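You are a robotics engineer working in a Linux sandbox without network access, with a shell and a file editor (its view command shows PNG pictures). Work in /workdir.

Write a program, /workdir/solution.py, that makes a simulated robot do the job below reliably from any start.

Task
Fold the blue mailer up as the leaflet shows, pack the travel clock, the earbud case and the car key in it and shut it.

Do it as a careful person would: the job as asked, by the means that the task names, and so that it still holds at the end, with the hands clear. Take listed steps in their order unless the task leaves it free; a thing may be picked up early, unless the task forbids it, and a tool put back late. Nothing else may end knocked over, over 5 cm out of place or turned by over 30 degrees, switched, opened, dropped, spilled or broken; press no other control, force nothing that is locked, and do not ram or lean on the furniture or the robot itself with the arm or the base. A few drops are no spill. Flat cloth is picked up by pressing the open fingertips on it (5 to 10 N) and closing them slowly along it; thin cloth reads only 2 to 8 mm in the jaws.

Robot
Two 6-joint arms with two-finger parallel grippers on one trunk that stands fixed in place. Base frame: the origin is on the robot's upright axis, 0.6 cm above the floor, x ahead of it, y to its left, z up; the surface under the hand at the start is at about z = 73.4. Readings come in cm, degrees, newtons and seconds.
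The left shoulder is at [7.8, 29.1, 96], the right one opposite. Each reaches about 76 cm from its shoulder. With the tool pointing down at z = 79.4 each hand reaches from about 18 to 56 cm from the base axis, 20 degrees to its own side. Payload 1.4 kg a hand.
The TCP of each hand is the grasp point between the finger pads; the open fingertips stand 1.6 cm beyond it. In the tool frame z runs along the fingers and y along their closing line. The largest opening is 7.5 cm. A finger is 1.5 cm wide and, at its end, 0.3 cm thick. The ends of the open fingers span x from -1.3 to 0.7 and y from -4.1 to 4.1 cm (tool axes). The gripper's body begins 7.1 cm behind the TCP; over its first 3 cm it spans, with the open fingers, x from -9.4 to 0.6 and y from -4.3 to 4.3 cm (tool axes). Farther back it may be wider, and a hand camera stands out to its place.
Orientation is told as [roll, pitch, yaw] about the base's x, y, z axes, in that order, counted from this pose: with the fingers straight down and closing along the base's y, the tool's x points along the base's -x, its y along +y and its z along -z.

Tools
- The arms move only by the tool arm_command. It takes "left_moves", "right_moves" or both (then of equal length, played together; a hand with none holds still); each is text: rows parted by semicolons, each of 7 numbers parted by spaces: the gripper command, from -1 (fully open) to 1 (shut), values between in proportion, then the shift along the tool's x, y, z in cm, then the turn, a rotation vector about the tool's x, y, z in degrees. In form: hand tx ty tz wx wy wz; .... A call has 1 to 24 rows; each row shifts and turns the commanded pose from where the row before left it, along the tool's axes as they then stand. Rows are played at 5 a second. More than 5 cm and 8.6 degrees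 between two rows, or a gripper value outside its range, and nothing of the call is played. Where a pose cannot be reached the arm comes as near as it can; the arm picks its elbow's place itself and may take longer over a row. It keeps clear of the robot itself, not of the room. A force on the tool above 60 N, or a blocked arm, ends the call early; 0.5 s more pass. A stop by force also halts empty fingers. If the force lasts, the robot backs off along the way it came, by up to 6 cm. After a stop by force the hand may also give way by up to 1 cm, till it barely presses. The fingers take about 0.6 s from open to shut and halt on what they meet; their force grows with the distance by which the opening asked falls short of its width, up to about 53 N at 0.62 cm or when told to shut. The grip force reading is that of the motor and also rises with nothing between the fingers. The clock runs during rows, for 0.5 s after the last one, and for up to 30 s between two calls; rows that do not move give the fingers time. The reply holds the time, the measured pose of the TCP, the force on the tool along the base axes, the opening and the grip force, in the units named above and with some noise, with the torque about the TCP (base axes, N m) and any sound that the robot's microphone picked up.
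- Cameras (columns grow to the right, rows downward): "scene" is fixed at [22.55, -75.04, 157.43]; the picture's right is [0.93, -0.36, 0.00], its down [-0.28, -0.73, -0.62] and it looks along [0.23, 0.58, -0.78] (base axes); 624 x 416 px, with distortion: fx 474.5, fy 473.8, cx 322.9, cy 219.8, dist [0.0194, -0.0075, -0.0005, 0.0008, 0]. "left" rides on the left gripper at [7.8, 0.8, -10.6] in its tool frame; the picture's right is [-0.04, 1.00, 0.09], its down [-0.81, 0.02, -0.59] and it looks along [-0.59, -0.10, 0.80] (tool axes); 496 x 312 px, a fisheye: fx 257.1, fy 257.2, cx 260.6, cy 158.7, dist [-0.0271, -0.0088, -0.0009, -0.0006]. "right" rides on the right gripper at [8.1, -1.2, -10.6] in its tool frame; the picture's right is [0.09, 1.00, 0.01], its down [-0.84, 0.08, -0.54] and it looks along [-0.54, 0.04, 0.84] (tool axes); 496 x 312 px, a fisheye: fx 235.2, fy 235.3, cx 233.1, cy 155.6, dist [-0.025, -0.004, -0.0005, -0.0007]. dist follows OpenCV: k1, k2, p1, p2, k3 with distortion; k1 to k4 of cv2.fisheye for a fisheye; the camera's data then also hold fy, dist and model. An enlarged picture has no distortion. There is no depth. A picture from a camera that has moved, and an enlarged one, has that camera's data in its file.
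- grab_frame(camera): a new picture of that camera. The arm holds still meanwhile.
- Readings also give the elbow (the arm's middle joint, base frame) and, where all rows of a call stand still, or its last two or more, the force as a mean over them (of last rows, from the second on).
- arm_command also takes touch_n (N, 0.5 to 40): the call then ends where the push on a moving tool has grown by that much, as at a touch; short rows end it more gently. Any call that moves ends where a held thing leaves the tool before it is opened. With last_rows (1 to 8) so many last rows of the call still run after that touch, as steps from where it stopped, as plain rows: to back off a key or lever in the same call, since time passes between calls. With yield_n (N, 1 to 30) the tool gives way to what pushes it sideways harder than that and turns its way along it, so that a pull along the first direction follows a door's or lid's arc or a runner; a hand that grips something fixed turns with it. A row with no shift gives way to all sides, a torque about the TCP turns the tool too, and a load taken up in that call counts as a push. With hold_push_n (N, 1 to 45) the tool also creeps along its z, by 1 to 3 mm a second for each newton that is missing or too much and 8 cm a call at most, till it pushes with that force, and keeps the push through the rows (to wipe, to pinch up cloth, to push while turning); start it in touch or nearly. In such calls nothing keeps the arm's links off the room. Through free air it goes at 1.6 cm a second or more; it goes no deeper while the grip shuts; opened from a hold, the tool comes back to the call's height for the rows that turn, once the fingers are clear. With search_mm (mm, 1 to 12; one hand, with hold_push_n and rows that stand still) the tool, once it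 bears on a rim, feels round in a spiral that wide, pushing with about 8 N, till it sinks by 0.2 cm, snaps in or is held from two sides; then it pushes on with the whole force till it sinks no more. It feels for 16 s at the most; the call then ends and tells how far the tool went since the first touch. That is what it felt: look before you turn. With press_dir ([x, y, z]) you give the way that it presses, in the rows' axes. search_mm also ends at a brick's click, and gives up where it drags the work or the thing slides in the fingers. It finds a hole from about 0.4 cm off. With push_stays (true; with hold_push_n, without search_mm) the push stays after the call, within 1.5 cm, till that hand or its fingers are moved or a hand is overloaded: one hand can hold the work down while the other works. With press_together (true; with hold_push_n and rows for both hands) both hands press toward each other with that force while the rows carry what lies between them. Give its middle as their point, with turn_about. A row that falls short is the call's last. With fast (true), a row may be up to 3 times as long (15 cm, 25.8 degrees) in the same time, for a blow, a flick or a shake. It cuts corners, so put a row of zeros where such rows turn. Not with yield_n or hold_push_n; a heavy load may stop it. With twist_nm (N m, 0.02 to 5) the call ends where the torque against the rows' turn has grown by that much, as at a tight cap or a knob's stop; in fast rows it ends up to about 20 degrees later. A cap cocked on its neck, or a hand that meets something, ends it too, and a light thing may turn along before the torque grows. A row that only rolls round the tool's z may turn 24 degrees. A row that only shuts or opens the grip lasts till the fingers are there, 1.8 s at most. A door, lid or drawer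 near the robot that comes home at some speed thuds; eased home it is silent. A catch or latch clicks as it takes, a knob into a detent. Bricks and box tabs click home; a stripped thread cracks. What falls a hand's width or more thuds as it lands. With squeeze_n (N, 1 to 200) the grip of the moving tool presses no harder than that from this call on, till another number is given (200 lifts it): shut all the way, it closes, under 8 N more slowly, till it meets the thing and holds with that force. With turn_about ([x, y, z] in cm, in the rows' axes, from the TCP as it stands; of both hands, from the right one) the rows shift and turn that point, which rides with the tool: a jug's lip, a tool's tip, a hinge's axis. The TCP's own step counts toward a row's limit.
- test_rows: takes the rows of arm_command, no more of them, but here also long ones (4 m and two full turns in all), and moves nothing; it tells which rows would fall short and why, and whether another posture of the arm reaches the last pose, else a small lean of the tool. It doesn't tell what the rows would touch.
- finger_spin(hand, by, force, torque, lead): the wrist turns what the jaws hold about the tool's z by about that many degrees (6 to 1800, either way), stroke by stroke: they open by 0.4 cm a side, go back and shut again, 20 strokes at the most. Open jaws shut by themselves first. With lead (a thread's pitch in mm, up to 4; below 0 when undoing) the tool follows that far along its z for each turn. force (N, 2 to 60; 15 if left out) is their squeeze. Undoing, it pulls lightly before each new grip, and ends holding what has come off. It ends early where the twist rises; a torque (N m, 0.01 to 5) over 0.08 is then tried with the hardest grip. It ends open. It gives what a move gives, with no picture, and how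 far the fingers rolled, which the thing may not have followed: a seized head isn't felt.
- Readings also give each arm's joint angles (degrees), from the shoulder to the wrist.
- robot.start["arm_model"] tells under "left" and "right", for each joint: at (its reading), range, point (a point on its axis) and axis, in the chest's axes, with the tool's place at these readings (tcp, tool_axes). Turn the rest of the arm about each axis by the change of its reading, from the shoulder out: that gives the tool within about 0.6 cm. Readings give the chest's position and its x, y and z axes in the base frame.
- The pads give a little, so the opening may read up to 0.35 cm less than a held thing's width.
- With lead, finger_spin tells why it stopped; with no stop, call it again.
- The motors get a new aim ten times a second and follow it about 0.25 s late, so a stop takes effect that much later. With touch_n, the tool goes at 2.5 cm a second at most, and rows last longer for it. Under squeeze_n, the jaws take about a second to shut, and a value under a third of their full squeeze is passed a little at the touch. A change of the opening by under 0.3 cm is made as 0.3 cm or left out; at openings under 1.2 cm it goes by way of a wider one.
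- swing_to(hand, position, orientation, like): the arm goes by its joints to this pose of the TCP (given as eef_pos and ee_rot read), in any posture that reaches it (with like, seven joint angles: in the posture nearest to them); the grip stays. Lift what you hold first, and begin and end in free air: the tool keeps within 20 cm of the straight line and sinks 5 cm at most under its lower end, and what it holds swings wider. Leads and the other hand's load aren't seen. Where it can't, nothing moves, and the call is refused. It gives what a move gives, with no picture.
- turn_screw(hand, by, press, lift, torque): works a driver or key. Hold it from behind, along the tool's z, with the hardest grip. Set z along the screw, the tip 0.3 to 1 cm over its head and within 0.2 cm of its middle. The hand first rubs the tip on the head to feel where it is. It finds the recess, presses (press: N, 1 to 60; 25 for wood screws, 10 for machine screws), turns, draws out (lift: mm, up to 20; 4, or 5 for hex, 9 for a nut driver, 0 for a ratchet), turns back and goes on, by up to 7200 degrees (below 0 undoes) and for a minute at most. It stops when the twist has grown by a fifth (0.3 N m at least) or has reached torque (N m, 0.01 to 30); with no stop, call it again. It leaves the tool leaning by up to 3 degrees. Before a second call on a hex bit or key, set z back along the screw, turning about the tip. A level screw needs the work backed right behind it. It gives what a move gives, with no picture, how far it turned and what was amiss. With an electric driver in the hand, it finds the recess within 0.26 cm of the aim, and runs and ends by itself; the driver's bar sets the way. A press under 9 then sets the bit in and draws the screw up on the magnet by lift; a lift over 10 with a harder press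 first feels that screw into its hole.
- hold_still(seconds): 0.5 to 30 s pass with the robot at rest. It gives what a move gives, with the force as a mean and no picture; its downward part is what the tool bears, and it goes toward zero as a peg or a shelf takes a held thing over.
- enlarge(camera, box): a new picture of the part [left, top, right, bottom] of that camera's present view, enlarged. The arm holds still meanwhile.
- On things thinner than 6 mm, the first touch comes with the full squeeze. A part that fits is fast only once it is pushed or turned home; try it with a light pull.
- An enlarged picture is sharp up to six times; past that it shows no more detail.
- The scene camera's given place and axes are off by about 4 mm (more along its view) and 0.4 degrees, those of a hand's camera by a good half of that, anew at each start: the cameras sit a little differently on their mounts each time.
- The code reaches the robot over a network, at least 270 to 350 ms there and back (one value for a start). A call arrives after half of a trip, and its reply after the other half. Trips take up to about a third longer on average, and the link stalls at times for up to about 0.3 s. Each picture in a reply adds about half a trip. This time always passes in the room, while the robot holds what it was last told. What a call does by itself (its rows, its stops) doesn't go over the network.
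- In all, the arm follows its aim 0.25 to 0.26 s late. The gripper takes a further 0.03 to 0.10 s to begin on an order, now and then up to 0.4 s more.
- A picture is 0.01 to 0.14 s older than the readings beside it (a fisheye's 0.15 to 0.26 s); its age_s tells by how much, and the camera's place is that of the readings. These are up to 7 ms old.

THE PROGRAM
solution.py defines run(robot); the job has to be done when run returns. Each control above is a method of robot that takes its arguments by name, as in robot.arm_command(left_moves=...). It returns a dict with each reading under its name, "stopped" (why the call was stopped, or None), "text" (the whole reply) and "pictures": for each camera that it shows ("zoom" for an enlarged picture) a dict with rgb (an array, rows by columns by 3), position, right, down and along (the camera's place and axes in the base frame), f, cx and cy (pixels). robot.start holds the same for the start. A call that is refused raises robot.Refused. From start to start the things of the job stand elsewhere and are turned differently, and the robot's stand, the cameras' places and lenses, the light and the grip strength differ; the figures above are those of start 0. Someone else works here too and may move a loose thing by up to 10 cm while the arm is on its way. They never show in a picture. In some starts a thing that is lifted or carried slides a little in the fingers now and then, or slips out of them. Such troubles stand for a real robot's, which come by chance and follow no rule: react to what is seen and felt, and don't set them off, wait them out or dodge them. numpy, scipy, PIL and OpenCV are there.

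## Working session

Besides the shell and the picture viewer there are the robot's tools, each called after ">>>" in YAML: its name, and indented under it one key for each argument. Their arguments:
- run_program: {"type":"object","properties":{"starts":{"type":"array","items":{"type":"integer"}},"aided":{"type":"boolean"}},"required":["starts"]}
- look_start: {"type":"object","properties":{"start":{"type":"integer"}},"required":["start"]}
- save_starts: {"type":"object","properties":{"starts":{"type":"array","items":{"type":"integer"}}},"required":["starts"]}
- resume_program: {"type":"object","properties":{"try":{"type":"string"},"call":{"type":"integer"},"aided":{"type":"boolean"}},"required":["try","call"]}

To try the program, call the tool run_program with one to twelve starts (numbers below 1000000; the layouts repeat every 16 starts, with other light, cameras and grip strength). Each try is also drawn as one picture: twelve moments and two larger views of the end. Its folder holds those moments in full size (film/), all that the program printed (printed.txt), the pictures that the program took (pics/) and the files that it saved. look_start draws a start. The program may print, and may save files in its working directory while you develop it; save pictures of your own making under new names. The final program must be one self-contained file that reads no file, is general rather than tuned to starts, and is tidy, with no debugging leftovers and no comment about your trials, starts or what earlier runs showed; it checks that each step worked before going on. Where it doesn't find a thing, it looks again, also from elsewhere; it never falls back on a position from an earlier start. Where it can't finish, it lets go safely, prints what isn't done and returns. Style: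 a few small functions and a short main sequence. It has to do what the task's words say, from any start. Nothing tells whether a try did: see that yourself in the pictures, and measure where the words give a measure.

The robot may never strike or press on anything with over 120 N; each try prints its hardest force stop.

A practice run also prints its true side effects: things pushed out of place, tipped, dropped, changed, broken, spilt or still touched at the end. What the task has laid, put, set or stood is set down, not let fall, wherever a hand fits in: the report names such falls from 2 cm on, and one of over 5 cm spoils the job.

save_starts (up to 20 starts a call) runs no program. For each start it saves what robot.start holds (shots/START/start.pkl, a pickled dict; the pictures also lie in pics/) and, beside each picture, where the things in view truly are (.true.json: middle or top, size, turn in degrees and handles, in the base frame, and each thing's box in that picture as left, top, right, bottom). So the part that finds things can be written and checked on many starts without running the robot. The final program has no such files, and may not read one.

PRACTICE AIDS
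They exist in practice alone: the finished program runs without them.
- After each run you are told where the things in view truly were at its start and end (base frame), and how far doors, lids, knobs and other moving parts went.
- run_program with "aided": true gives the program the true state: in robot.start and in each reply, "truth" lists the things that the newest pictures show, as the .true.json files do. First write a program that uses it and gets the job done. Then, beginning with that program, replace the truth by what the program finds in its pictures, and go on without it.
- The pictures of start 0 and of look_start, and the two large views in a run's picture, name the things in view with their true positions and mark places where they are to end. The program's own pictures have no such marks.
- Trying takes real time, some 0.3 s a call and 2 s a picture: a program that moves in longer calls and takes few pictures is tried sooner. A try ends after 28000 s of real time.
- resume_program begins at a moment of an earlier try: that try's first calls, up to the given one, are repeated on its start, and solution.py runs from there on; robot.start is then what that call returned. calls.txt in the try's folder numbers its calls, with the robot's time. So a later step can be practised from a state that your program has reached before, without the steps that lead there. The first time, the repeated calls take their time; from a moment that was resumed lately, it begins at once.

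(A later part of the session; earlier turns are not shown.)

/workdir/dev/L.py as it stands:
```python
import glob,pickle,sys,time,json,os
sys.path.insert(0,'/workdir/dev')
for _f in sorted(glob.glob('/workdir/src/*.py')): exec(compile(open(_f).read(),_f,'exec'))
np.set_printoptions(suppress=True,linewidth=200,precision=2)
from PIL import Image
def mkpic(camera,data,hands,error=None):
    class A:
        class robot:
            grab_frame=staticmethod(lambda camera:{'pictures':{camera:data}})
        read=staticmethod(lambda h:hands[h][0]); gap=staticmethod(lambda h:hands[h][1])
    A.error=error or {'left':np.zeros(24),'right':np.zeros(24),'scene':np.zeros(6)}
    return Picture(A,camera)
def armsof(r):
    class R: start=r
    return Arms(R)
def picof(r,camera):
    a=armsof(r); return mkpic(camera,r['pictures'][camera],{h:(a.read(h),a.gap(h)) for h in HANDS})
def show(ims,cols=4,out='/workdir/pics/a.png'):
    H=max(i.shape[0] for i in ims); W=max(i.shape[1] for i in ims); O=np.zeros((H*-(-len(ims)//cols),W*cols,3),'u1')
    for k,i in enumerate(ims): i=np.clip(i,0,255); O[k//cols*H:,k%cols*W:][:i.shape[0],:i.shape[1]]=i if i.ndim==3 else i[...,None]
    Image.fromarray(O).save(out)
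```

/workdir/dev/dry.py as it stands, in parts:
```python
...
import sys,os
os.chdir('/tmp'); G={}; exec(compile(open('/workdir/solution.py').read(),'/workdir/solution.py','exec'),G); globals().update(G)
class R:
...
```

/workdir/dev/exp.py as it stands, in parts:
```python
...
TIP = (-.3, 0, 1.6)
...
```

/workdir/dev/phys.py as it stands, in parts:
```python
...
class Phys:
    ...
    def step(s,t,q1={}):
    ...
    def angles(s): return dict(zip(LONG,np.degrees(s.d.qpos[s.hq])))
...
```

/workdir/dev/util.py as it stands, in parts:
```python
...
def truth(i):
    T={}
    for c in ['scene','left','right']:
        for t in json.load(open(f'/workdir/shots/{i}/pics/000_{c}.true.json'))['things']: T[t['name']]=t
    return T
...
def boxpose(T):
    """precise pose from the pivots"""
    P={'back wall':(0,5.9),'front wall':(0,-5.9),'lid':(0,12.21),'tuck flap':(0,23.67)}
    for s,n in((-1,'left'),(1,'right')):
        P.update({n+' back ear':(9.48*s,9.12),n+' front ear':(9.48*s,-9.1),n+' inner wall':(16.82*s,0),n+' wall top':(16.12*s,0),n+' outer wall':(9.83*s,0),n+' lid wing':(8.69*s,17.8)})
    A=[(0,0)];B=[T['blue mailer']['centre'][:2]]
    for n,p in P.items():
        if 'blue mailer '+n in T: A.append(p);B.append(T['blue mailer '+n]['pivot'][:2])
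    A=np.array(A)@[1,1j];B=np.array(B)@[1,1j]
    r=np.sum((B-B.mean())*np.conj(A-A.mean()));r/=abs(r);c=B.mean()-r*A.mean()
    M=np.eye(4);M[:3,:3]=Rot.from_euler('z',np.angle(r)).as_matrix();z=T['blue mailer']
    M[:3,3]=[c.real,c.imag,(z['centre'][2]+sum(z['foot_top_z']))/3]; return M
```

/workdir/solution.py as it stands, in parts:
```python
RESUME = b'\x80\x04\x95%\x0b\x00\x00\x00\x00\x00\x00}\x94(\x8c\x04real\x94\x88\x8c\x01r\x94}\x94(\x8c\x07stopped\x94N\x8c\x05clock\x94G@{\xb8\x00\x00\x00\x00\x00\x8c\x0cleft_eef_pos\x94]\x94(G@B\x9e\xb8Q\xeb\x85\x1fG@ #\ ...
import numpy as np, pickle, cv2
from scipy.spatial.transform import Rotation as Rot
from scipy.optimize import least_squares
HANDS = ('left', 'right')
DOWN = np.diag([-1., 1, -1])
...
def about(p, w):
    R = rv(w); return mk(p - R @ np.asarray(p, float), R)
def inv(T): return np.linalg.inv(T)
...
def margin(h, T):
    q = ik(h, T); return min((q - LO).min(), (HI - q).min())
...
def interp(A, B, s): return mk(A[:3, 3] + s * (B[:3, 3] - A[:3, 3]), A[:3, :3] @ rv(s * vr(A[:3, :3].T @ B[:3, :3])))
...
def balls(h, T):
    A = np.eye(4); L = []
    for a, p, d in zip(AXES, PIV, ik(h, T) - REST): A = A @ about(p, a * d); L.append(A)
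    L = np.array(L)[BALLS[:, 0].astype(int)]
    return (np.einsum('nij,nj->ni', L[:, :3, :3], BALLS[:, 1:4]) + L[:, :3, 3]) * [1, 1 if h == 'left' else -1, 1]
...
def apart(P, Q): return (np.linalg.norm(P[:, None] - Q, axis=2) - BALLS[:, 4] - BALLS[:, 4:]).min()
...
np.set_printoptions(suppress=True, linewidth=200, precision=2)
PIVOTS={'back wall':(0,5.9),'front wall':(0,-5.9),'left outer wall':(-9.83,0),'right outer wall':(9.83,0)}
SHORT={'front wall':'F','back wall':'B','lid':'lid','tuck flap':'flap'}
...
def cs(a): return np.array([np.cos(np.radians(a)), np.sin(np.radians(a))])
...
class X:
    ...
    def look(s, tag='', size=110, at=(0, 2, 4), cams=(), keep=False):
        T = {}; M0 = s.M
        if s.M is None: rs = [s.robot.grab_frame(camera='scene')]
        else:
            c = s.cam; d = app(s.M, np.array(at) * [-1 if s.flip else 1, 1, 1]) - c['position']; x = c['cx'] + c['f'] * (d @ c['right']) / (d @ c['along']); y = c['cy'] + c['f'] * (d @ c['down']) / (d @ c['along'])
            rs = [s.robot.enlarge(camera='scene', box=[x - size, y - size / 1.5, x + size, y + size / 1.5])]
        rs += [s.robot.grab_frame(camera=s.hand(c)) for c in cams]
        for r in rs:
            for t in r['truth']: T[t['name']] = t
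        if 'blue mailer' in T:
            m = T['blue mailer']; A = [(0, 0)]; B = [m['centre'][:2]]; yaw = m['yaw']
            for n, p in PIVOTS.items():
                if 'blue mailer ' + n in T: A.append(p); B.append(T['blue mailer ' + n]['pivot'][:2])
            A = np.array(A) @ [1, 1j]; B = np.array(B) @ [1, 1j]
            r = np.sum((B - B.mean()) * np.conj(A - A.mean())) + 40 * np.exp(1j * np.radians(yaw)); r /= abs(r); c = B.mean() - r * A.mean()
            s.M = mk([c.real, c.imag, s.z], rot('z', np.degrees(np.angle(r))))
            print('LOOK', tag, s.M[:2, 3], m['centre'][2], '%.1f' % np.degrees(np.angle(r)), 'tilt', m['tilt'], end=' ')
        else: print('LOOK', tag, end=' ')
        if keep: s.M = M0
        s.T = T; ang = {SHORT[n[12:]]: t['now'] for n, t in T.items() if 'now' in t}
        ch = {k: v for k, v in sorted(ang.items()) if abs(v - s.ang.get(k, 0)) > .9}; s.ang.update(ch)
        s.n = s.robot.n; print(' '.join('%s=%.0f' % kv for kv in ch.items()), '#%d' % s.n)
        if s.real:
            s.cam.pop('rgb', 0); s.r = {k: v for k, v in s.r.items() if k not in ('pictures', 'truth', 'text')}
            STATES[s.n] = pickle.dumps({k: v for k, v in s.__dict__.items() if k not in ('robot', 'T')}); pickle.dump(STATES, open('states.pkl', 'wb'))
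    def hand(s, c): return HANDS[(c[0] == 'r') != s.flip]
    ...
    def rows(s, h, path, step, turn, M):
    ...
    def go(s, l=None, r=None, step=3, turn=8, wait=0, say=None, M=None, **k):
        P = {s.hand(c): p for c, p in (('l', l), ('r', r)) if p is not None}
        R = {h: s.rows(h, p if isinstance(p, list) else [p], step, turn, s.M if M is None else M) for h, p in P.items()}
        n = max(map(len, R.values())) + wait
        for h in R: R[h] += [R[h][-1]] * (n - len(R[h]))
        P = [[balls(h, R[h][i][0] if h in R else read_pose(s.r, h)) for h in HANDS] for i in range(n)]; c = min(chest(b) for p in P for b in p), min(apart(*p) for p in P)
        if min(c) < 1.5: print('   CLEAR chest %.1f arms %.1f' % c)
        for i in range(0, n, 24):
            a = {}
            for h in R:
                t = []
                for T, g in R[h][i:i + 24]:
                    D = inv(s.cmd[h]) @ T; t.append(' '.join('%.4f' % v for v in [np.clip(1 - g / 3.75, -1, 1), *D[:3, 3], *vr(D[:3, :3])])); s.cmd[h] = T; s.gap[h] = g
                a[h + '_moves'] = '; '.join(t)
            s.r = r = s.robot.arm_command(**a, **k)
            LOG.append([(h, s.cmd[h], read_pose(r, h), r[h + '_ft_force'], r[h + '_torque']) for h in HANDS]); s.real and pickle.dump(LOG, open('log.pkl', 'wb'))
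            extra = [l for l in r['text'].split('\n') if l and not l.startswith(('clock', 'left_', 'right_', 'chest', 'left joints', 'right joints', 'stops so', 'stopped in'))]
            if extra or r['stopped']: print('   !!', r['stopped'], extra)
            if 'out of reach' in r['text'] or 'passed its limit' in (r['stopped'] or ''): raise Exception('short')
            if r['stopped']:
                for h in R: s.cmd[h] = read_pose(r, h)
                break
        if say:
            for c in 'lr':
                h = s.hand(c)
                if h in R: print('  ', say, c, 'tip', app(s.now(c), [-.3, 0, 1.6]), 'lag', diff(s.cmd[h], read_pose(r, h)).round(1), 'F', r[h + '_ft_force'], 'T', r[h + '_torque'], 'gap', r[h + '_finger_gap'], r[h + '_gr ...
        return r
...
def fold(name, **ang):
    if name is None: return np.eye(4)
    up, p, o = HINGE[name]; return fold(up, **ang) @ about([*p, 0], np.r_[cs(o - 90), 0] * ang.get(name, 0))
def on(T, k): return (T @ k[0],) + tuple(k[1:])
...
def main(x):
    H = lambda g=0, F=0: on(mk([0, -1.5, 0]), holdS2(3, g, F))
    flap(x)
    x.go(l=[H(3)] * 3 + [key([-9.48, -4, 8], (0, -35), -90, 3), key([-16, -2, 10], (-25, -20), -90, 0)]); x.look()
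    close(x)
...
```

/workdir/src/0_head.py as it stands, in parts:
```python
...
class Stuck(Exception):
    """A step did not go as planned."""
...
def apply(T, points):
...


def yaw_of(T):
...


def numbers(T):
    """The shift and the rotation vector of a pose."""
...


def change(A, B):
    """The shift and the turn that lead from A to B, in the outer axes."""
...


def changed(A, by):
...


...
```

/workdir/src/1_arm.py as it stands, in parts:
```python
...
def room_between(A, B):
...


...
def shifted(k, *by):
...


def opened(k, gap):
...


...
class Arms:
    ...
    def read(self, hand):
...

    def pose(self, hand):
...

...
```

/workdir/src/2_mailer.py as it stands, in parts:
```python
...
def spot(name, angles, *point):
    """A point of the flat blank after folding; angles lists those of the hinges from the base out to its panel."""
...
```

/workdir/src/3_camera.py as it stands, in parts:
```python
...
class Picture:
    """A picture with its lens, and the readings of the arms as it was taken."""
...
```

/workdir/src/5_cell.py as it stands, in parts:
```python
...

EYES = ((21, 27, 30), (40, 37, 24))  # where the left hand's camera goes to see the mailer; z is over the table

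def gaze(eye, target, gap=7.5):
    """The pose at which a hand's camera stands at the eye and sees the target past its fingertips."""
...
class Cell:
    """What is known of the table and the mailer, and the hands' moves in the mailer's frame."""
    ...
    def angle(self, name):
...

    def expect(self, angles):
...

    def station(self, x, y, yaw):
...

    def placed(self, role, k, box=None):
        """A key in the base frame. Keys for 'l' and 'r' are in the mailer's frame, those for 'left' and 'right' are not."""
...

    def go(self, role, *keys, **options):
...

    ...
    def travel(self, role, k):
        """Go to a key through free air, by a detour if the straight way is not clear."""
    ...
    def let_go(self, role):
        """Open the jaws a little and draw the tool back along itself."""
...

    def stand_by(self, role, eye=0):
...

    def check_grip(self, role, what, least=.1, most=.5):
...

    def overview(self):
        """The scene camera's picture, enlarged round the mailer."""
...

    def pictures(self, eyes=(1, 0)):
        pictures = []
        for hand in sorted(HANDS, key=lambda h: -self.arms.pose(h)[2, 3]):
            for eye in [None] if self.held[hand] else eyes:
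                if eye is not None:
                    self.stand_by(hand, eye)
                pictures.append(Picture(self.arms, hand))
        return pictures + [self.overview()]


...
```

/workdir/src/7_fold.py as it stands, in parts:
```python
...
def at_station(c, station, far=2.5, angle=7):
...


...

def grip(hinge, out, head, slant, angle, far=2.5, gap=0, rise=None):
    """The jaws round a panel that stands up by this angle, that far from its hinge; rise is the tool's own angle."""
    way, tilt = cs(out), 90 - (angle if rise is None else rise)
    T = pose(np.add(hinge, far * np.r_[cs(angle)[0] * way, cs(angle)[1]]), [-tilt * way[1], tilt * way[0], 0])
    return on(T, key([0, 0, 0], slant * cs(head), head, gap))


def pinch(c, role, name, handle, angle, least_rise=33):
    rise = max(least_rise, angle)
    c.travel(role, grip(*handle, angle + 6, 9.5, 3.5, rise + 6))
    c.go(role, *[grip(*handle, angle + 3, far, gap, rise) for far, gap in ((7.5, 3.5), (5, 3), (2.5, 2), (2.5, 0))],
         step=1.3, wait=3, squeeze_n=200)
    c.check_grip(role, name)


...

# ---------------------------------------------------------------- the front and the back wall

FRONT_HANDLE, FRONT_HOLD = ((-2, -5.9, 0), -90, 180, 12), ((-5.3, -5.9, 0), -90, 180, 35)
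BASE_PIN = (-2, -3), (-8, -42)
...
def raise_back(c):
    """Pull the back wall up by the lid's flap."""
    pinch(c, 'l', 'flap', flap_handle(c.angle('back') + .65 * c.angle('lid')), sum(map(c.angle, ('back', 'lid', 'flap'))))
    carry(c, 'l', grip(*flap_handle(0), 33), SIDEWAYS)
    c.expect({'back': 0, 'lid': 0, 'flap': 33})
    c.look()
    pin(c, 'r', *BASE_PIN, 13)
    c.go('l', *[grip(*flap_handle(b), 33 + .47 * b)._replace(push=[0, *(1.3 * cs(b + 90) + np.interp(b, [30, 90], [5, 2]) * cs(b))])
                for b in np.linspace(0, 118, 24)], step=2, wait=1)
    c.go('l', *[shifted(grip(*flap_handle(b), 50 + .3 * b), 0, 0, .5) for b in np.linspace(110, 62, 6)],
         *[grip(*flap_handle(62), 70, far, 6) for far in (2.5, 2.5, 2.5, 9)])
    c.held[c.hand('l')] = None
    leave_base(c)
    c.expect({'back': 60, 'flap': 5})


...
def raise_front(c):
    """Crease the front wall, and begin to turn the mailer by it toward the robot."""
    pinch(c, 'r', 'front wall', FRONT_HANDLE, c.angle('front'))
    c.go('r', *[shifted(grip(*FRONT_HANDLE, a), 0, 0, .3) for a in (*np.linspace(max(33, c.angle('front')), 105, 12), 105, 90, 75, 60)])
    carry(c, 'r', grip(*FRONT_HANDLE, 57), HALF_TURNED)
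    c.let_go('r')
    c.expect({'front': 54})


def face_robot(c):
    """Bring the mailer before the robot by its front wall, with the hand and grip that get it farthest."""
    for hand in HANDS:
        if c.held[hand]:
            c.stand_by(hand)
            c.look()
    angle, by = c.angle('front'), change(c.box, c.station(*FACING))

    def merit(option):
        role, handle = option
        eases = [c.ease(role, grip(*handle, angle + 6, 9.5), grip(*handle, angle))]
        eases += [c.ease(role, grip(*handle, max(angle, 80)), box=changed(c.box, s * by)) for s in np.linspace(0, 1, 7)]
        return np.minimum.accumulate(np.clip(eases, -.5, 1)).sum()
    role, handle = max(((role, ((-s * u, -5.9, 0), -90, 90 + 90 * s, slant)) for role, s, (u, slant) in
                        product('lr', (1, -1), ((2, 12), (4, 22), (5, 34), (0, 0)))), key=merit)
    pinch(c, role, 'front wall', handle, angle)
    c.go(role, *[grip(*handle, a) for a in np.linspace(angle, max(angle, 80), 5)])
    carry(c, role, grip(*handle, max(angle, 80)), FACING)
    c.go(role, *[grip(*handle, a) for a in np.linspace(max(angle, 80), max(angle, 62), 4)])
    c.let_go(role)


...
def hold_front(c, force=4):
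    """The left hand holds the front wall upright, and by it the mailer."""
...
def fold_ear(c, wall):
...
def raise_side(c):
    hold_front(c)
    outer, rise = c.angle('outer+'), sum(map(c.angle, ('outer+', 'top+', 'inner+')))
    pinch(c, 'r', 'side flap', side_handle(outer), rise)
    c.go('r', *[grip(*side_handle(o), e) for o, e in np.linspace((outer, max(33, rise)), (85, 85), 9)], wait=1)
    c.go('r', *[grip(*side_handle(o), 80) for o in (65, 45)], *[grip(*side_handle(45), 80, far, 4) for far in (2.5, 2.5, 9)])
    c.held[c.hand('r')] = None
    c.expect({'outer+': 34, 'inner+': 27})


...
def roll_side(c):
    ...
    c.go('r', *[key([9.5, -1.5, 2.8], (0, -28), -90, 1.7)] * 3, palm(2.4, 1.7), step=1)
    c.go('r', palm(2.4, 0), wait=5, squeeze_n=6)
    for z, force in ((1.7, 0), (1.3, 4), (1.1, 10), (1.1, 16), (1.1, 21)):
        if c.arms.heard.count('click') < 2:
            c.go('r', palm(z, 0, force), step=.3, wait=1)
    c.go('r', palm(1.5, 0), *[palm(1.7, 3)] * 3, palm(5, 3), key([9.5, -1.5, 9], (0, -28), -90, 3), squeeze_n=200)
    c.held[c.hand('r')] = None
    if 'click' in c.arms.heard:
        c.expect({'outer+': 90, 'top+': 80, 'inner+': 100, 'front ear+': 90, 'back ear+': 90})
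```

```bash
cd /workdir/src; python3 - <<'E'
s=open('7_fold.py').read()
s=s.replace("angle, far=2.5, gap=0","angle, far=3, gap=0").replace("(2.5, 2), (2.5, 0))","(3, 2), (3, 0))").replace("(2.5, 2.5, 2.5, 9)","(3, 3, 3, 9)").replace("(2.5, 2.5, 9)","(3, 3, 9)").replace("((-5.3, -5.9, 0)","((-4.8, -5.9, 0)").replace("(5, 34), (0, 0)","(4.8, 34), (0, 0)")
open('7_fold.py','w').write(s)
s=open('5_cell.py').read()
s=s.replace("EYES = ((21, 27, 30), (40, 37, 24))","EYES = ((22, 27, 30), (40, 38, 25))")
open('5_cell.py','w').write(s)
E
cat > 8_pack.py <<'E'
# ---------------------------------------------------------------- the three things

PACKING_LEAN = 27  # keeps the gripper's body off the upright lid
SLOTS = {'earbud case': -3.6, 'car key': 3.9, 'travel clock': .4}  # u at which each is set down


def grasps(c, thing, lean):
    """(ease, hand, key) for the ways to take a thing across its width, the easiest first."""
    heads = thing.yaw + np.arange(0, 360, 90 if thing.name == 'travel clock' else 180)
    options = [(hand, key([*thing.place, c.level + .6], lean * cs(head), head, 7.5)) for hand, head in product(HANDS, heads)]
    return sorted(((c.ease(hand, k, shifted(k, 0, 0, 8)), hand, k) for hand, k in options), key=lambda option: -option[0])


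def pick_up(c, name, choose):
    """Lift a thing with the hand and key that choose gives for it, looking at it anew from close above."""
    for _ in range(4):
        thing = c.things[name]
        hand, k = choose(thing)
        if c.arms.pose(HANDS[hand == 'left'])[2, 3] < c.level + 16:
            c.stand_by(HANDS[hand == 'left'])
        c.travel(hand, shifted(k, 0, 0, 7))
        look_closely(c, name, hand)
        if np.linalg.norm(c.things[name].place - thing.place) < 2:
            break
    else:
        raise Stuck('the %s does not stay put' % name)
    k = on(pose([*c.things[name].place, 0], [0, 0, turn_between(thing, c.things[name])]) @ pose([*-thing.place, 0]), k)
    c.go(hand, shifted(k, 0, 0, 4))
    if c.go(hand, k, step=1, touch_n=8):
        raise Stuck('a finger met something beside the %s' % name)
    c.go(hand, opened(k, 0), wait=6, squeeze_n=22)
    c.go(hand, shifted(opened(k, 0), 0, 0, 9), step=2)
    c.check_grip(hand, name, *WIDTHS[name])
    return hand, opened(k, 0)


def set_down(c, hand, k, height, slack):
    name = c.held[hand]
    c.travel(hand, shifted(k, 0, 0, height))
    c.check_grip(hand, name, *WIDTHS[name])
    c.go(hand, k, step=1, touch_n=10)
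    if c.arms.pose(hand)[2, 3] > k.pose[2, 3] + 1.2:
        c.go(hand, k._replace(push=(0, 0, -6)), step=.5, wait=2)
    loose = opened(k, min(7.5, c.arms.gap(hand) + slack))
    c.go(hand, loose, wait=3, squeeze_n=200)
    c.held[hand] = None
    c.go(hand, shifted(loose, 0, 0, height), step=2)
    c.things[name] = c.things[name]._replace(place=apply(k.pose, TIP)[:2], yaw=yaw_of(k.pose))


def fairway(c):
    """Points of the table over which the blank and the hands may sweep."""
    stations = [c.box, c.station(*SIDEWAYS)]
    boxes = [changed(c.box, s * change(*stations)) for s in np.linspace(0, 1, 12)]
    turning = [changed(c.station(*a), s * change(c.station(*a), c.station(*b)))
               for a, b in ((SIDEWAYS, HALF_TURNED), (HALF_TURNED, FACING)) for s in np.linspace(0, 1, 6)]
    blank = np.vstack(list(FILL.values()))[::3]
    return cKDTree(np.vstack([apply(M, blank) for M in boxes] + [apply(M, blank[blank[:, 1] < 12]) for M in turning])[:, :2])


def put_aside(c, name):
    """Move a thing to a free place from which it is easily packed."""
    swept, others, goal = fairway(c), np.array([t.place for t in c.things.values() if t.name != name]), {}
    places = np.array(list(product(range(26, 62, 3), range(-54, 55, 3))), float)
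    free = np.min([swept.query(places)[0] - 9, c.table.depth(places @ [1, 1j]) - 6, cKDTree(others).query(places)[0] - 10], 0)

    def choose(thing):
        options = [(min(2, ease) - lean / 50, hand, k, lean) for lean in (0, 15, -15, 30) for ease, hand, k in grasps(c, thing, lean) if ease > 0]
        options = [(min(merit, elbow_room(c, name, k)), hand, k, lean) for merit, hand, k, lean in options]
        best = []
        for i in np.argsort(np.linalg.norm(places - thing.place, axis=1) - 8 * np.minimum(free, 3))[:25]:
            for merit, hand, k, lean in sorted(options, key=lambda option: -option[0])[:6]:
                head = np.degrees(np.arctan2(30 * SIDE[hand] - places[i, 1], 6 - places[i, 0]))
                down, up = [key([*places[i], c.level + .6], tilt * cs(head), head) for tilt in (lean, PACKING_LEAN)]
                ease = c.ease(hand, down, up, shifted(down, 0, 0, 8), shifted(up, 0, 0, 8))
                best.append((min(merit, ease) + min(free[i], 3) / 2 - np.linalg.norm(places[i] - thing.place) / 60, hand, k, down))
        if not best:
            raise Stuck('no hand gets at the %s' % name)
        _, hand, k, goal['key'] = max(best, key=lambda option: option[0])
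        return hand, k
    set_down(c, pick_up(c, name, choose)[0], goal['key'], 8, 2)


def elbow_room(c, name, k):
    """How far the open fingers stay from the other things."""
    fingers = apply(k.pose, [TIP + [0, y, 0] for y in (-4.2, 4.2)])[:, :2]
    return min(np.linalg.norm(fingers - t.place, axis=1).min() - 4 for t in c.things.values() if t.name != name)


def handy(c, name):
    """The best grasp for packing a thing: (merit, hand, key)."""
    return max(((min(ease, 2 * elbow_room(c, name, k) + 1), hand, k) for ease, hand, k in grasps(c, c.things[name], PACKING_LEAN)),
               key=lambda option: option[0])


def in_box(c, name):
    return apply(inv(c.box), [*c.things[name].place, c.level])[:2]


def packed(c, name):
    return (np.abs(in_box(c, name)) < [8, 5]).all()


def pack(c, name):
    """Lay a thing in the mailer. For the last one the jaws first spread the other two apart."""
    merit, hand, _ = handy(c, name)
    if merit < 0:
        return put_aside(c, name)
    if name == 'travel clock':
        def at(z, gap):
            return on(c.box, key([SLOTS[name], -.2, z], (0, -PACKING_LEAN), -90, gap))
        c.travel(hand, at(10, 0))
        c.go(hand, at(.9, 0), step=1, touch_n=8)
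        c.go(hand, *[at(.9, gap) for gap in (*np.linspace(0, 6.6, 12), 6.6, 6.6, 5)], at(10, 5))
    hand = pick_up(c, name, lambda thing: handy(c, name)[1:])[0]
    set_down(c, hand, on(c.box, key([SLOTS[name], -.2, .95], (0, -PACKING_LEAN))), 10.5, .8)


# ---------------------------------------------------------------- the lid

UPRIGHT = 88  # the back wall's angle between the locked side walls


def fold_wing(c):
    """Sweep the wing round against the lid and squeeze it there, so that it springs back to a right angle."""
    upright = fold('back', {'back': UPRIGHT - 90})

    def at(angle, off=0, away=0):
        point = spot('wing+', [90, 0, angle], 12.7, 18 + angle / 70, -.25 - off) + [away, 0, 0]
        return on(upright, key(point, (60, 0), 180, max(0, np.interp(angle, [100, 160], [7.6, 6.3]) - point[1]), -1))

    def squeeze(gap, away=0):
        return on(upright, key([5.8 + .84 * away, 5.75 + .3 * gap, 14.5 + .54 * away], (57, 0), 180, gap))
    hold_front(c, 10)
    start = max(0, c.angle('wing+') - 10)
    c.travel('r', at(start, 1.5, 5))
    c.go('r', at(start, 1.5), *[at(a) for a in np.linspace(start, 155, 15)])
    c.go('r', squeeze(0), wait=4, squeeze_n=200)
    c.go('r', *[squeeze(3)] * 3, squeeze(3, 7))
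    c.expect({'wing+': 92})


def crease_flap(c):
    def at(flap, lid=0, gap=0, away=0):
        T = fold('flap', {'back': UPRIGHT, 'lid': lid, 'flap': flap}) @ inv(fold('back', {'back': 90}))
        return on(T, key([5.3 + away, 5.9, 20.6], (60, 0), 180, gap))
    hold_front(c, 10)
    flap, lid = c.angle('flap'), c.angle('lid')
    c.travel('r', at(flap, lid, 4, 6))
    c.go('r', at(flap, lid, 4), at(flap, lid), wait=3, squeeze_n=200)
    c.check_grip('r', 'flap')
    c.go('r', *[at(flap + (112 - flap) * s, lid - (30 + lid) * s * s) for s in np.linspace(0, 1, 12)], wait=1)
    c.go('r', *[at(112 - 55 * s, 28 * s - 30) for s in np.linspace(0, 1, 6)], *[at(57, -2, 3)] * 3, at(57, -2, 3, 7))
    c.held[c.hand('r')] = None
    c.expect({'flap': 53, 'lid': -5})


def shut(c):
    """While the left hand backs the box, one finger of the right lowers the lid and the other tucks its flap in."""
    def backing(off=0, away=0, force=0):
        return key([1.5 - away, 7.05 + off, 2.8 + .3 * away], (-58, 0), push=(0, -force, 0))

    def on_flap(lid, flap, off=0):
        lean = np.interp(lid, [0, 50], [45, 25]), np.interp(lid, [0, 50], [-10, 5])
        return key(spot('flap', [90, lid, flap], 0, 27, -.3 - off), lean, 0, 7.2, 1)

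    def astride(lid, flap, force=0):
        top = spot('lid', [90, lid], 0, 20.8, -.2)
        span = top - spot('flap', [90, lid, flap], 0, 27.9, -.35)
        roll = min(np.interp(lid, [0, 50], [-15, 5]), -np.degrees(np.arctan2(span[2], span[1])))
        return on(about(top, [-roll, 0, 0]), key(top, (np.interp(lid, [0, 50], [45, 25]), 0), 0, min(7.4, np.linalg.norm(span)), -1,
                                                 (0, *(-force * cs(90 + lid)))))

    def on_lid(lid, off=0, force=0):
        return key(spot('lid', [90, lid], 0, 20.8, -.2 - off), (25, np.interp(lid, [67, 78], [-25, -5])), 0,
                   np.interp(lid, [67, 78], [5, 7]), -1, (0, 0, -force))
    if c.held[c.hand('l')]:
        c.let_go('l')
        c.look()
    lid, flap, hand = c.angle('lid'), c.angle('flap'), c.hand('r')
    c.travel('l', backing(2.5, 8))
    c.go('l', backing(2), backing(), wait=1)
    c.travel('r', on_flap(lid, flap, 2.5))
    c.go('r', *[on_flap(a, flap) for a in np.arange(lid, 26, 6)], *[astride(a, 35) for a in (38, 46, 53) if a > lid - 8], wait=1)
    c.go('r', *[astride(53, 50 + 55 * s, 4 * s) for s in np.linspace(0, 1, 8)])
    c.go('l', backing(force=2))
    c.arms.trim[hand] = change(c.arms.pose(hand), c.placed('r', astride(53, 105)).pose)
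    c.go('r', astride(53, 105, 4), wait=1)
    c.go('r', *[astride(a, 111, 4) for a in np.linspace(53, 67, 6)], wait=1)
    c.arms.trim[hand] = np.zeros(6)
    c.go('r', *[on_lid(a) for a in np.linspace(69, 80, 5)])
    c.go('r', *[on_lid(a) for a in np.linspace(83, 91, 3)], on_lid(91, 0, 2), wait=1)
    c.go('r', on_lid(90), on_lid(90, 1), on_lid(90, 6))
    c.go('l', backing(2.5), backing(2.5, 8))
    c.expect({'lid': 90, 'flap': 90})


E
cat > 9_main.py <<'E'
# ---------------------------------------------------------------- the job

Step = namedtuple('Step', 'what done do')


def work(c, *steps, tries=4):
    """Again and again do the first of the steps that the cameras do not show as done."""
    counts = dict.fromkeys(steps, 0)
    while step := next((s for s in steps if not s.done()), None):
        counts[step] += 1
        if counts[step] > tries:
            raise Stuck('could not ' + step.what)
        try:
            step.do(c)
        except Stuck as why:
            print('To %s: %s' % (step.what, why))
            withdraw(c)
        c.look()


def withdraw(c):
    for role in 'rl':
        if c.held[c.hand(role)] or c.arms.pose(c.hand(role))[2, 3] < c.level + 21:
            c.let_go(role)


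def bent(c, least, *names):
    return lambda: sum(map(c.angle, names)) > least


def facing(c):
    return Step('turn the mailer to the robot', lambda: at_station(c, FACING), face_robot)


def lay_ready(c):
    c.mirrored = abs(yaw_of(c.box)) > 90
    for name in SLOTS:
        work(c, Step('move the %s out of the way' % name, lambda: fairway(c).query(c.things[name].place)[0] > 7, lambda c: put_aside(c, name)))
    work(c, Step('slide the blank into reach', lambda: at_station(c, SIDEWAYS, 3.5, 10), shove), tries=12)


def raise_walls(c):
    work(c, Step('lift the front wall', bent(c, 15, 'front'), prise_front))
    work(c, Step("lift the lid's flap", bent(c, 15, 'back', 'lid', 'flap'), prise_flap),
         Step('raise the back wall', bent(c, 42, 'back'), raise_back),
         Step('crease the back wall', bent(c, 80, 'back'), crease_back))
    work(c, Step('raise the front wall', bent(c, 42, 'front'), raise_front), facing(c))


def ear_steps(c):
    return [Step('fold the %s ear' % wall, bent(c, 65, wall + ' ear+'), lambda c, wall=wall: fold_ear(c, wall)) for wall in ('back', 'front')]


def fold_ears(c):
    for c.mirrored in (c.mirrored, not c.mirrored):
        work(c, facing(c), *ear_steps(c))


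def lock_sides(c):
    for c.mirrored in (c.mirrored, not c.mirrored):
        work(c, facing(c), Step('lift the side flap', bent(c, 15, 'outer+', 'top+', 'inner+'), prise_side),
             Step('raise the side wall', bent(c, 20, 'outer+'), raise_side),
             Step('set the back wall upright', bent(c, 86, 'back'), nudge_back),
             Step('lock the side wall', bent(c, 255, 'outer+', 'top+', 'inner+'), roll_side))


def pack_things(c):
    work(c, facing(c), *[Step('pack the ' + name, lambda name=name: packed(c, name), lambda c, name=name: pack(c, name)) for name in SLOTS])


def close_lid(c):
    for c.mirrored in (c.mirrored, not c.mirrored):
        work(c, facing(c), Step("fold the lid's wing", bent(c, 80, 'wing+'), fold_wing))
    work(c, Step("crease the lid's flap", bent(c, 35, 'flap'), crease_flap), Step('shut the lid', bent(c, 174, 'back', 'lid'), shut))


STAGES = (('find the mailer', calibrate), ('find the three things', survey), ('lay the blank ready', lay_ready),
          ('raise the front and back walls', raise_walls), ('fold the ears in', fold_ears), ('lock the side walls', lock_sides),
          ('pack the three things', pack_things), ('shut the lid', close_lid))


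def run(robot):
    c = Cell(robot)
    for index, (_, stage) in enumerate(STAGES):
        try:
            stage(c)
        except Stuck as why:
            print('Stopped: %s. Not done: %s.' % (why, '; '.join(what for what, _ in STAGES[index:])))
            return withdraw(c)
    print('The mailer is folded, packed and shut.')
E
cat > 6_survey.py <<'E'
# ---------------------------------------------------------------- the table and the things on it

Thing = namedtuple('Thing', 'name place yaw')  # yaw: the way that its length lies
WIDTHS = {'earbud case': (3.4, 5.2), 'car key': (2.7, 4.3), 'travel clock': (4, 6.2)}  # what the jaws may read on each


def turn_between(a, b):
    period = 90 if a.name == 'travel clock' else 180
    return (b.yaw - a.yaw + period / 2) % period - period / 2


E
cd ../dev; cat > hooks.py <<'E'


# ======================= development hooks (not part of the final program)
import pickle, zlib, time as _time, traceback
np.set_printoptions(suppress=True, linewidth=200, precision=2)
_NAMES = {'front wall': 'front', 'back wall': 'back', 'lid': 'lid', 'tuck flap': 'flap'}
for _n, _s in (('left', '-'), ('right', '+')):
    _NAMES.update({_n + ' ' + a: b + _s for a, b in (('front ear', 'front ear'), ('back ear', 'back ear'), ('outer wall', 'outer'), ('wall top', 'top'), ('inner wall', 'inner'), ('lid wing', 'wing'))})
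_SH = lambda n: {'front': 'F', 'back': 'B'}.get(n, n if n in ('lid', 'flap') else ''.join(w[0] for w in n.split()) + n[-1])
class _D: n = 0; truth = {}; G = np.eye(4); states = {}; last = {}; stage = 0; looks = 0; log = []; c = None
def _say(*a):
    print(*a)
def _detail(*a):
    _D.log.append(' '.join(map(str, a))); open('detail.txt', 'w').write('\n'.join(_D.log) + '\n')
class _Robot:
    def __init__(s, r): s.r = r; s.start = r.start; s.Refused = r.Refused; s.take(r.start)
    def take(s, r):
        for t in r.get('truth') or []: _D.truth[t['name']] = dict(t, n=_D.n)
    def __getattr__(s, k):
        def f(**a):
            r = getattr(s.r, k)(**a); _D.n += 1
            if r.get('pictures'): s.take(r)
            if k == 'arm_command':
                extra = [l for l in r['text'].split('\n') if l and not l.startswith(('clock', 'left_', 'right_', 'chest', 'left joints', 'right joints', 'stops so', 'stopped in'))]
                if extra or r['stopped']: _say('   !! #%d' % _D.n, (r['stopped'] or '')[:100], [e[:190] for e in extra])
            return r
        return f
def _true_state():
    T = _D.truth
    if 'blue mailer' not in T: return None
    m = T['blue mailer']; A = [(0, 0)]; B = [m['centre'][:2]]
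    for n, p in {'back wall': (0, 5.9), 'front wall': (0, -5.9), 'left outer wall': (-9.83, 0), 'right outer wall': (9.83, 0)}.items():
        t = T.get('blue mailer ' + n)
        if t and t['n'] >= _D.since: A.append(p); B.append(t['pivot'][:2])
    A = np.array(A) @ [1, 1j]; B = np.array(B) @ [1, 1j]
    r = np.sum((B - B.mean()) * np.conj(A - A.mean())) + 40 * np.exp(1j * np.radians(m['yaw'])); r /= abs(r); p = B.mean() - r * A.mean()
    M = pose([p.real, p.imag, m['centre'][2] if m['tilt'] else (m['centre'][2] + m['foot_top_z'][0] + .15) / 2], [0, 0, np.angle(r, deg=True)])
    ang = {_NAMES[n[12:]]: t['now'] for n, t in T.items() if 'now' in t and t['n'] >= _D.since}
    things = {n: (apply(_D.G, T[n]['centre']), T[n]['yaw'] + 90 + yaw_of(_D.G), T[n]['tilt'], T[n]['size'], T[n]['n'] >= _D.since) for n in WIDTHS if n in T}
    return dict(box=_D.G @ M, angles=ang, tilt=m['tilt'], things=things)
_D.since = 0
def _pack(p):
    d = dict(p.data); d['rgb'] = cv2.imencode('.png', d['rgb'])[1]
    return dict(camera=p.camera, data=d, hands={h: tuple(k[:2]) for h, k in p.hands.items()})
def _plain(c):
    d = {k: v for k, v in c.__dict__.items() if k not in ('arms', 'scene', 'table', 'things', 'grasp', 'seen')}
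    d['arms'] = dict(aim={h: tuple(k) for h, k in c.arms.aim.items()}, error=c.arms.error, reply={k: v for k, v in c.arms.reply.items() if k not in ('pictures', 'truth')})
    if hasattr(c, 'things'): d['things'] = {n: tuple(t) for n, t in c.things.items()}
    if getattr(c, 'grasp', None): d['grasp'] = tuple(c.grasp)
    if getattr(c, 'table', None): d['table'] = c.table.__dict__
    d['scene'] = dict(c.scene.__dict__, data=dict(c.scene.data, rgb=c.scene.data['rgb'].shape), hands={h: tuple(k) for h, k in c.scene.hands.items()})
    d['scene'] = {k: v for k, v in d['scene'].items() if k in ('camera', 'data', 'hands', 'given', 'pose')}
    return pickle.loads(pickle.dumps(d))
def _restore(c, d):
    d = dict(d); a = d.pop('arms'); c.arms.aim = {h: Key(*k) for h, k in a['aim'].items()}; c.arms.error = a['error']; c.arms.reply = a['reply']
    c.scene = Picture.__new__(Picture); c.scene.__dict__.update(d.pop('scene')); c.scene.data = dict(c.scene.data, rgb=np.zeros(c.scene.data['rgb'], 'u1'))
    if 'things' in d: c.things = {n: Thing(*t) for n, t in d.pop('things').items()}
    if 'grasp' in d: c.grasp = Key(*d.pop('grasp'))
    if 'table' in d: c.table = Table.__new__(Table); c.table.__dict__.update(d.pop('table'))
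    c.__dict__.update(d)
def _checkpoint(c):
    _D.states[_D.n] = zlib.compress(pickle.dumps((_plain(c), {k: getattr(_D, k) for k in ('n', 'truth', 'G', 'last', 'stage', 'looks')})))
    pickle.dump(_D.states, open('states.pkl', 'wb'))
_taken = []
_pinit = Picture.__init__
def _pi(s, *a, **k): _pinit(s, *a, **k); _taken.append(s)
Picture.__init__ = _pi
def _dump(tag, c, before, t):
    if SAVE: pickle.dump(dict(tag=tag, n=_D.n, pics=[_pack(p) for p in _taken], before=before, after=_plain(c), truth=t), open('L%03d_%s.pkl' % (_D.looks, tag.replace(' ', '_')), 'wb'))
    _D.looks += 1; _taken.clear()
def _true_things(c, t, names=None):
    for n, v in t['things'].items():
        if v[4] and (names is None or n in names): c.things[n] = Thing(n, v[0][:2], v[1])
_look = getattr(Cell, 'look', None)
def _dlook(c, *a, **k):
    before = _plain(c); _D.since = _D.n; _taken.clear(); t0 = _time.process_time()
    c.pictures(EYE_SET) if 'box' in TRUTH else _look(c, *a, **k)
    t = _true_state()
    if 'box' in TRUTH: c.box = t['box'].copy(); c.box[2, 3] = c.level; c.angles.update(t['angles'])
    if 'things' in TRUTH: _true_things(c, t)
    ang = t['angles'] if t else c.angles
    ch = {n: a for n, a in ang.items() if abs(a - _D.last.get(n, 0)) > 2.5}; _D.last.update(ch)
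    err = ''
    if t and 'box' not in TRUTH:
        e = change(t['box'], c.box)[[0, 1, 5]]
        err = (' ERR %s' % e.round(1) if (np.abs(e) > [.25, .25, 1.2]).any() else '') + ''.join(' ERR %s=%.0f(%.0f)' % (_SH(n), c.angles[n], a) for n, a in ang.items() if abs(a - c.angles[n]) > 7 and n[:3] not in ('top', 'inn'))
    line = '  #%d (%.1f %.1f %.0f)%s %s%s' % (_D.n, *c.box[:2, 3], yaw_of(c.box), ' tilt%d' % t['tilt'] if t and t['tilt'] > 1 else '', ' '.join('%s=%.0f' % (_SH(n), a) for n, a in sorted(ch.items())), err)
    if t and _D.tag.startswith('pack'): line += ' ' + ' '.join('%s%s y%.0f t%d' % (n[-4:], apply(inv(t['box']), v[0]).round(1), (v[1] - yaw_of(t['box'])) % 180, v[2]) for n, v in t['things'].items() if np.abs(apply(inv(t['box']), v[0])).max() < 12)
    _say(_D.tag, line); _detail('LOOK', line); _dump(_D.tag, c, before, t); _checkpoint(c)
Cell.look = _dlook; _D.tag = 'start'
_go = Cell.go
def _dgo(c, role, *keys, **k):
    try: return _go(c, role, *keys, **k)
    finally:
        f = traceback.extract_stack()[-2]; h = c.hand(role); r = c.arms.reply
        if f.name != 'travel':
            tip = apply(inv(c.box) @ c.arms.pose(h), TIP) * [-1 if c.mirrored else 1, 1, 1]; extra = ''
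            if f.name in WATCH:
                _D.since = _D.n; c.overview(); t = _true_state(); _taken.pop()
                if t: extra = ' | %s t%d ' % (numbers(inv(c.box) @ t['box'])[[0, 1, 2, 5]].round(1), t['tilt']) + ' '.join('%s=%.0f' % (_SH(n), a) for n, a in sorted(t['angles'].items()) if abs(a - _D.last.get(n, 0)) > 1.5)
            _detail('#%d' % _D.n, f.name, role, 'tip', tip.round(1), 'lag', change(c.arms.aim[h].pose, c.arms.read(h)).round(1), 'F', r[h + '_ft_force'], 'gap', r[h + '_finger_gap'], extra)
Cell.go = _dgo
_work = work
def work(c, *steps, **k):
    def wrap(s):
        def do(c):
            _D.tag = s.what.replace('the ', '').replace("'", '')[:22] + ('~' if c.mirrored else ''); _detail('STEP', _D.tag)
            if any(w in s.what for w in STOP): raise SystemExit
            s.do(c)
        return s._replace(do=do)
    _work(c, *map(wrap, steps), **k)
_calibrate = calibrate
def _dcal(c):
    try: _calibrate(c)
    finally:
        t = _true_state()
        if t and c.box is not None: _D.G = c.box @ inv(t['box']); _say('cal', change(t['box'], c.box)[[0, 1, 2, 5]], c.arms.error['left'][:6].round(1), c.arms.error['right'][:6].round(1), '#%d' % _D.n)
        _dump('cal', c, None, _true_state())
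if 'table' in TRUTH:
    class Table:
        def __init__(s, edge): s.edge = edge
        def depth(s, p): return np.minimum(np.real(p) - s.edge, np.minimum(50 - np.imag(p), 55 + np.imag(p)))
_survey = globals().get('survey')
def _dsurvey(c):
    before = _plain(c); _D.since = _D.n; _taken.clear()
    try:
        if 'table' in TRUTH:
            for hand in HANDS:
                for eye, target in (((30, 30, 34), (42, 46, 0)), ((36, 36, 34), (36, 40, 0)), ((34, 22, 34), (52, 22, 0))):
                    S = [1, SIDE[hand], 1]; k = gaze(np.multiply(eye, S) + [0, 0, c.level], np.multiply(target, S) + [0, 0, c.level])
                    if c.ease(hand, k) > 0: c.travel(hand, k); Picture(c.arms, hand)
                c.stand_by(hand)
            Picture(c.arms, 'scene'); p = c.box[:2, 3]
            c.table = Table(33 if np.linalg.norm(p - [46.9, -29.9]) < 2 or abs(yaw_of(c.box) - 137) < 1.5 else 22); c.things = {}; c.ahead = max(0, c.table.edge - 30); _D.since = 0
        else: _survey(c)
    finally:
        t = _true_state()
        if 'things' in TRUTH: _true_things(c, t)
        _dump('survey', c, before, t); _D.stage += 1; _checkpoint(c); _say('survey #%d' % _D.n, c.ahead, {n[-4:]: (t.place.round(1).tolist(), round(t.yaw)) for n, t in c.things.items()})
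_closely = globals().get('look_closely')
def look_closely(c, name, hand):
    before = _plain(c); _D.since = _D.n; _taken.clear()
    try:
        if 'things' in TRUTH: Picture(c.arms, hand); _true_things(c, _true_state())
        else: _closely(c, name, hand)
    finally:
        t = _true_state(); _dump('close ' + name, c, before, t)
        if t and name in t['things']:
            v = t['things'][name]; e = c.things[name].place - v[0][:2], turn_between(c.things[name], Thing(name, 0, v[1]))
            if np.abs(e[0]).max() > .4 or abs(e[1]) > 6: _say('   ERR', name, *e)
def _stage(i, f):
    def g(c):
        if i >= _D.stage: _D.stage = i; {calibrate: _dcal, _survey: _dsurvey}.get(f, f)(c)
    return g
STAGES = tuple((w, _stage(i, f)) for i, (w, f) in enumerate(STAGES))
_run = run; _cinit = Cell.__init__
def _ci(c, robot):
    if RESUME:
        d, e = pickle.loads(zlib.decompress(RESUME)); robot.start = d['arms']['reply']
    _cinit(c, robot); _D.c = c
    if RESUME:
        _restore(c, d)
        for k, v in e.items(): setattr(_D, k, v)
Cell.__init__ = _ci
def run(robot):
    try: main(Cell(_Robot(robot))) if 'main' in globals() else _run(_Robot(robot))
    except SystemExit: print('dev stop')
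    except Exception as e: print(repr(e), [(f.name, f.line[:60]) for f in traceback.extract_tb(e.__traceback__)[-4:]])
    print('calls', _D.n, 'cpu %.0f' % _time.process_time(), 'clock', _D.c.arms.reply.get('clock'))
E
cat > build.py <<'E'
"""build.py [final] [R=run:call] [TRUTH=box,things,table] [WATCH=fn,..] [STOP=words,..] [X=extra.py]"""
import sys,glob,pickle
o=dict(a.split('=',1) for a in sys.argv[1:] if '=' in a)
s=''.join(open(f).read() for f in sorted(glob.glob('/workdir/src/*.py')))
if 'final' not in sys.argv:
    st=None
    if 'R' in o:
        r,n=o['R'].split(':'); st=pickle.load(open(glob.glob('/workdir/runs/%s*/states.pkl'%r)[0] if '_' not in r else '/workdir/runs/%s/states.pkl'%r,'rb'))[int(n)]
    if 'def survey' not in s: s=s.replace("STAGES = (","def survey(c): pass\nSTAGES = (")
    L=lambda k,d='':[w.replace('_',' ') if k=='STOP' else w for w in o.get(k,d).split(',') if w]
    s+='\nRESUME=%r\nTRUTH=%r;WATCH=%r;STOP=%r;SAVE=%s;EYE_SET=%s\n'%(st,L('TRUTH'),L('WATCH'),L('STOP'),o.get('SAVE',1),o.get('EYES','(1,0)'))
    s+=open('/workdir/dev/hooks.py').read()+(open(o['X']).read() if 'X' in o else '')
open('/workdir/solution.py','w').write(s)
E
cat > dry2.py <<'E'
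"""kinematic dry run of the whole sequence: perfect arms, looks believe the expectations"""
from L import *
import util as U, traceback
def dry(i,stages=slice(2,None),err=None,verbose=False,jit=0):
    s=U.start(i); T=U.truth(i); worst={}
    class R:
        start=s
        def arm_command(_,**k):
            r=dict(c.arms.reply,text='',stopped=None,heard='click, click'); rows={h:[np.array(x.split(),float) for x in k[h+'_moves'].split(';')] for h in HANDS if h+'_moves' in k}
            f=[f.name for f in traceback.extract_stack() if f.filename.endswith(('7_fold.py','8_pack.py'))] or ['look']; tag=f[0]+('/t' if any(f.name=='travel' for f in traceback.extract_stack()) else '')
            for j in range(len(list(rows.values())[0])):
                for h in rows:
                    v=rows[h][j]; assert np.linalg.norm(v[1:4])<5 and np.linalg.norm(v[4:])<8.6; P[h]=P[h]@pose(v[1:4],v[4:]); G[h]=3.75*(1-v[0])
                B=[balls(h,P[h],G[h]) for h in HANDS]; w=np.array([min(margin(h,P[h]) for h in rows),min(map(room_to_chest,B)),room_between(*B)]); worst[tag]=np.minimum(worst.get(tag,99),w); N[1]+=1
            for h in HANDS: r[h+'_eef_pos']=P[h][:3,3]; r[h+'_ee_rot']=Rotation.from_matrix((P[h]@DOWN)[:3,:3]).as_euler('xyz',degrees=True); r[h+'_finger_gap']=G[h]
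            N[0]+=1; return r
    c=Cell(R()); P={h:c.arms.read(h) for h in HANDS}; G=dict.fromkeys(HANDS,7.5); N=[0,0]; rng=np.random.default_rng(i)
    if err:
        for h in HANDS: c.arms.error[h][:6]=rng.normal(0,err,6)*[.5,.7,.7,1.3,1,1]
    c.box=U.boxpose(T); c.level=c.box[2,3]; c.things={n:Thing(n,np.array(T[n]['centre'][:2]),T[n]['yaw']+90) for n in WIDTHS}
    class Tb:
        edge=33 if i%16 in(7,11) else 22
        def depth(s,p): return np.minimum(np.real(p)-s.edge,np.minimum(50-np.imag(p),60+np.imag(p)))
    c.table=Tb(); c.ahead=max(0,Tb.edge-30); log=[]
    def look(*a,**k):
        for h in sorted(HANDS,key=lambda h:-c.arms.pose(h)[2,3]):
            if not c.held[h]: c.stand_by(h)
        if jit and not any(c.held.values()): c.box=c.box@pose([*rng.normal(0,jit*.3,2),0],[0,0,rng.normal(0,jit)])
        log.append((*c.box[:2,3].round(),round(yaw_of(c.box))))
    c.look=look
    def cg(role,what,*a): c.held[c.hand(role)]=what
    c.check_grip=cg; import L; L.look_closely=lambda *a:None; t=time.time(); cnt={}
    for n in('shove','put_aside','face_robot'):
        def f(c,*a,n=n,g=ORIG.setdefault(n,getattr(L,n))): cnt[n]=cnt.get(n,0)+1; return g(c,*a)
        setattr(L,n,f)
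    try:
        for w,f in STAGES[stages]: f(c)
    except Stuck as e: print('STUCK',w,e)
    print(i,'calls,rows',N,'%.0fs'%(time.time()-t),cnt,{k:v.round(1).tolist() for k,v in worst.items() if v[0]<3.5 or v[1]<1.5 or v[2]<1.5})
    if verbose: print(np.array(log).tolist())
ORIG={}
if __name__=='__main__':
    for i in sys.argv[1:]: dry(int(i))
E
sed -i 's/^for _f in sorted/def survey(c): pass\nfor _f in sorted/' L.py; python3 dry2.py 8 0
```

```text
Traceback (most recent call last):
  File "/workdir/dev/dry2.py", line 43, in <module>
    for i in sys.argv[1:]: dry(int(i))
                           ~~~^^^^^^^^
  File "/workdir/dev/dry2.py", line 37, in dry
    for w,f in STAGES[stages]: f(c)
                               ~^^^
  File "/workdir/src/9_main.py", line 43, in raise_walls
    work(c, Step('lift the front wall', bent(c, 15, 'front'), prise_front))
    ~~~~^^^^^^^^^^^^^^^^^^^^^^^^^^^^^^^^^^^^^^^^^^^^^^^^^^^^^^^^^^^^^^^^^^^
  File "/workdir/src/9_main.py", line 14, in work
    step.do(c)
    ~~~~~~~^^^
  File "/workdir/src/7_fold.py", line 127, in prise_front
    pin(c, 'l', (-3, -1.5), (-5, 28), 20)
    ~~~^^^^^^^^^^^^^^^^^^^^^^^^^^^^^^^^^^
  File "/workdir/src/7_fold.py", line 68, in pin
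    c.travel(role, key([*point, 7], lean, 180))
    ~~~~~~~~^^^^^^^^^^^^^^^^^^^^^^^^^^^^^^^^^^^
  File "/workdir/src/5_cell.py", line 61, in travel
    hand, k = self.hand(role), self.placed(role, k)
              ~~~~~~~~~^^^^^^
  File "/workdir/src/5_cell.py", line 25, in hand
    return role if role in HANDS else HANDS[(role == 'r') != self.mirrored]
                                      ~~~~~^^^^^^^^^^^^^^^^^^^^^^^^^^^^^^^^
TypeError: tuple indices must be integers or slices, not numpy.bool
```

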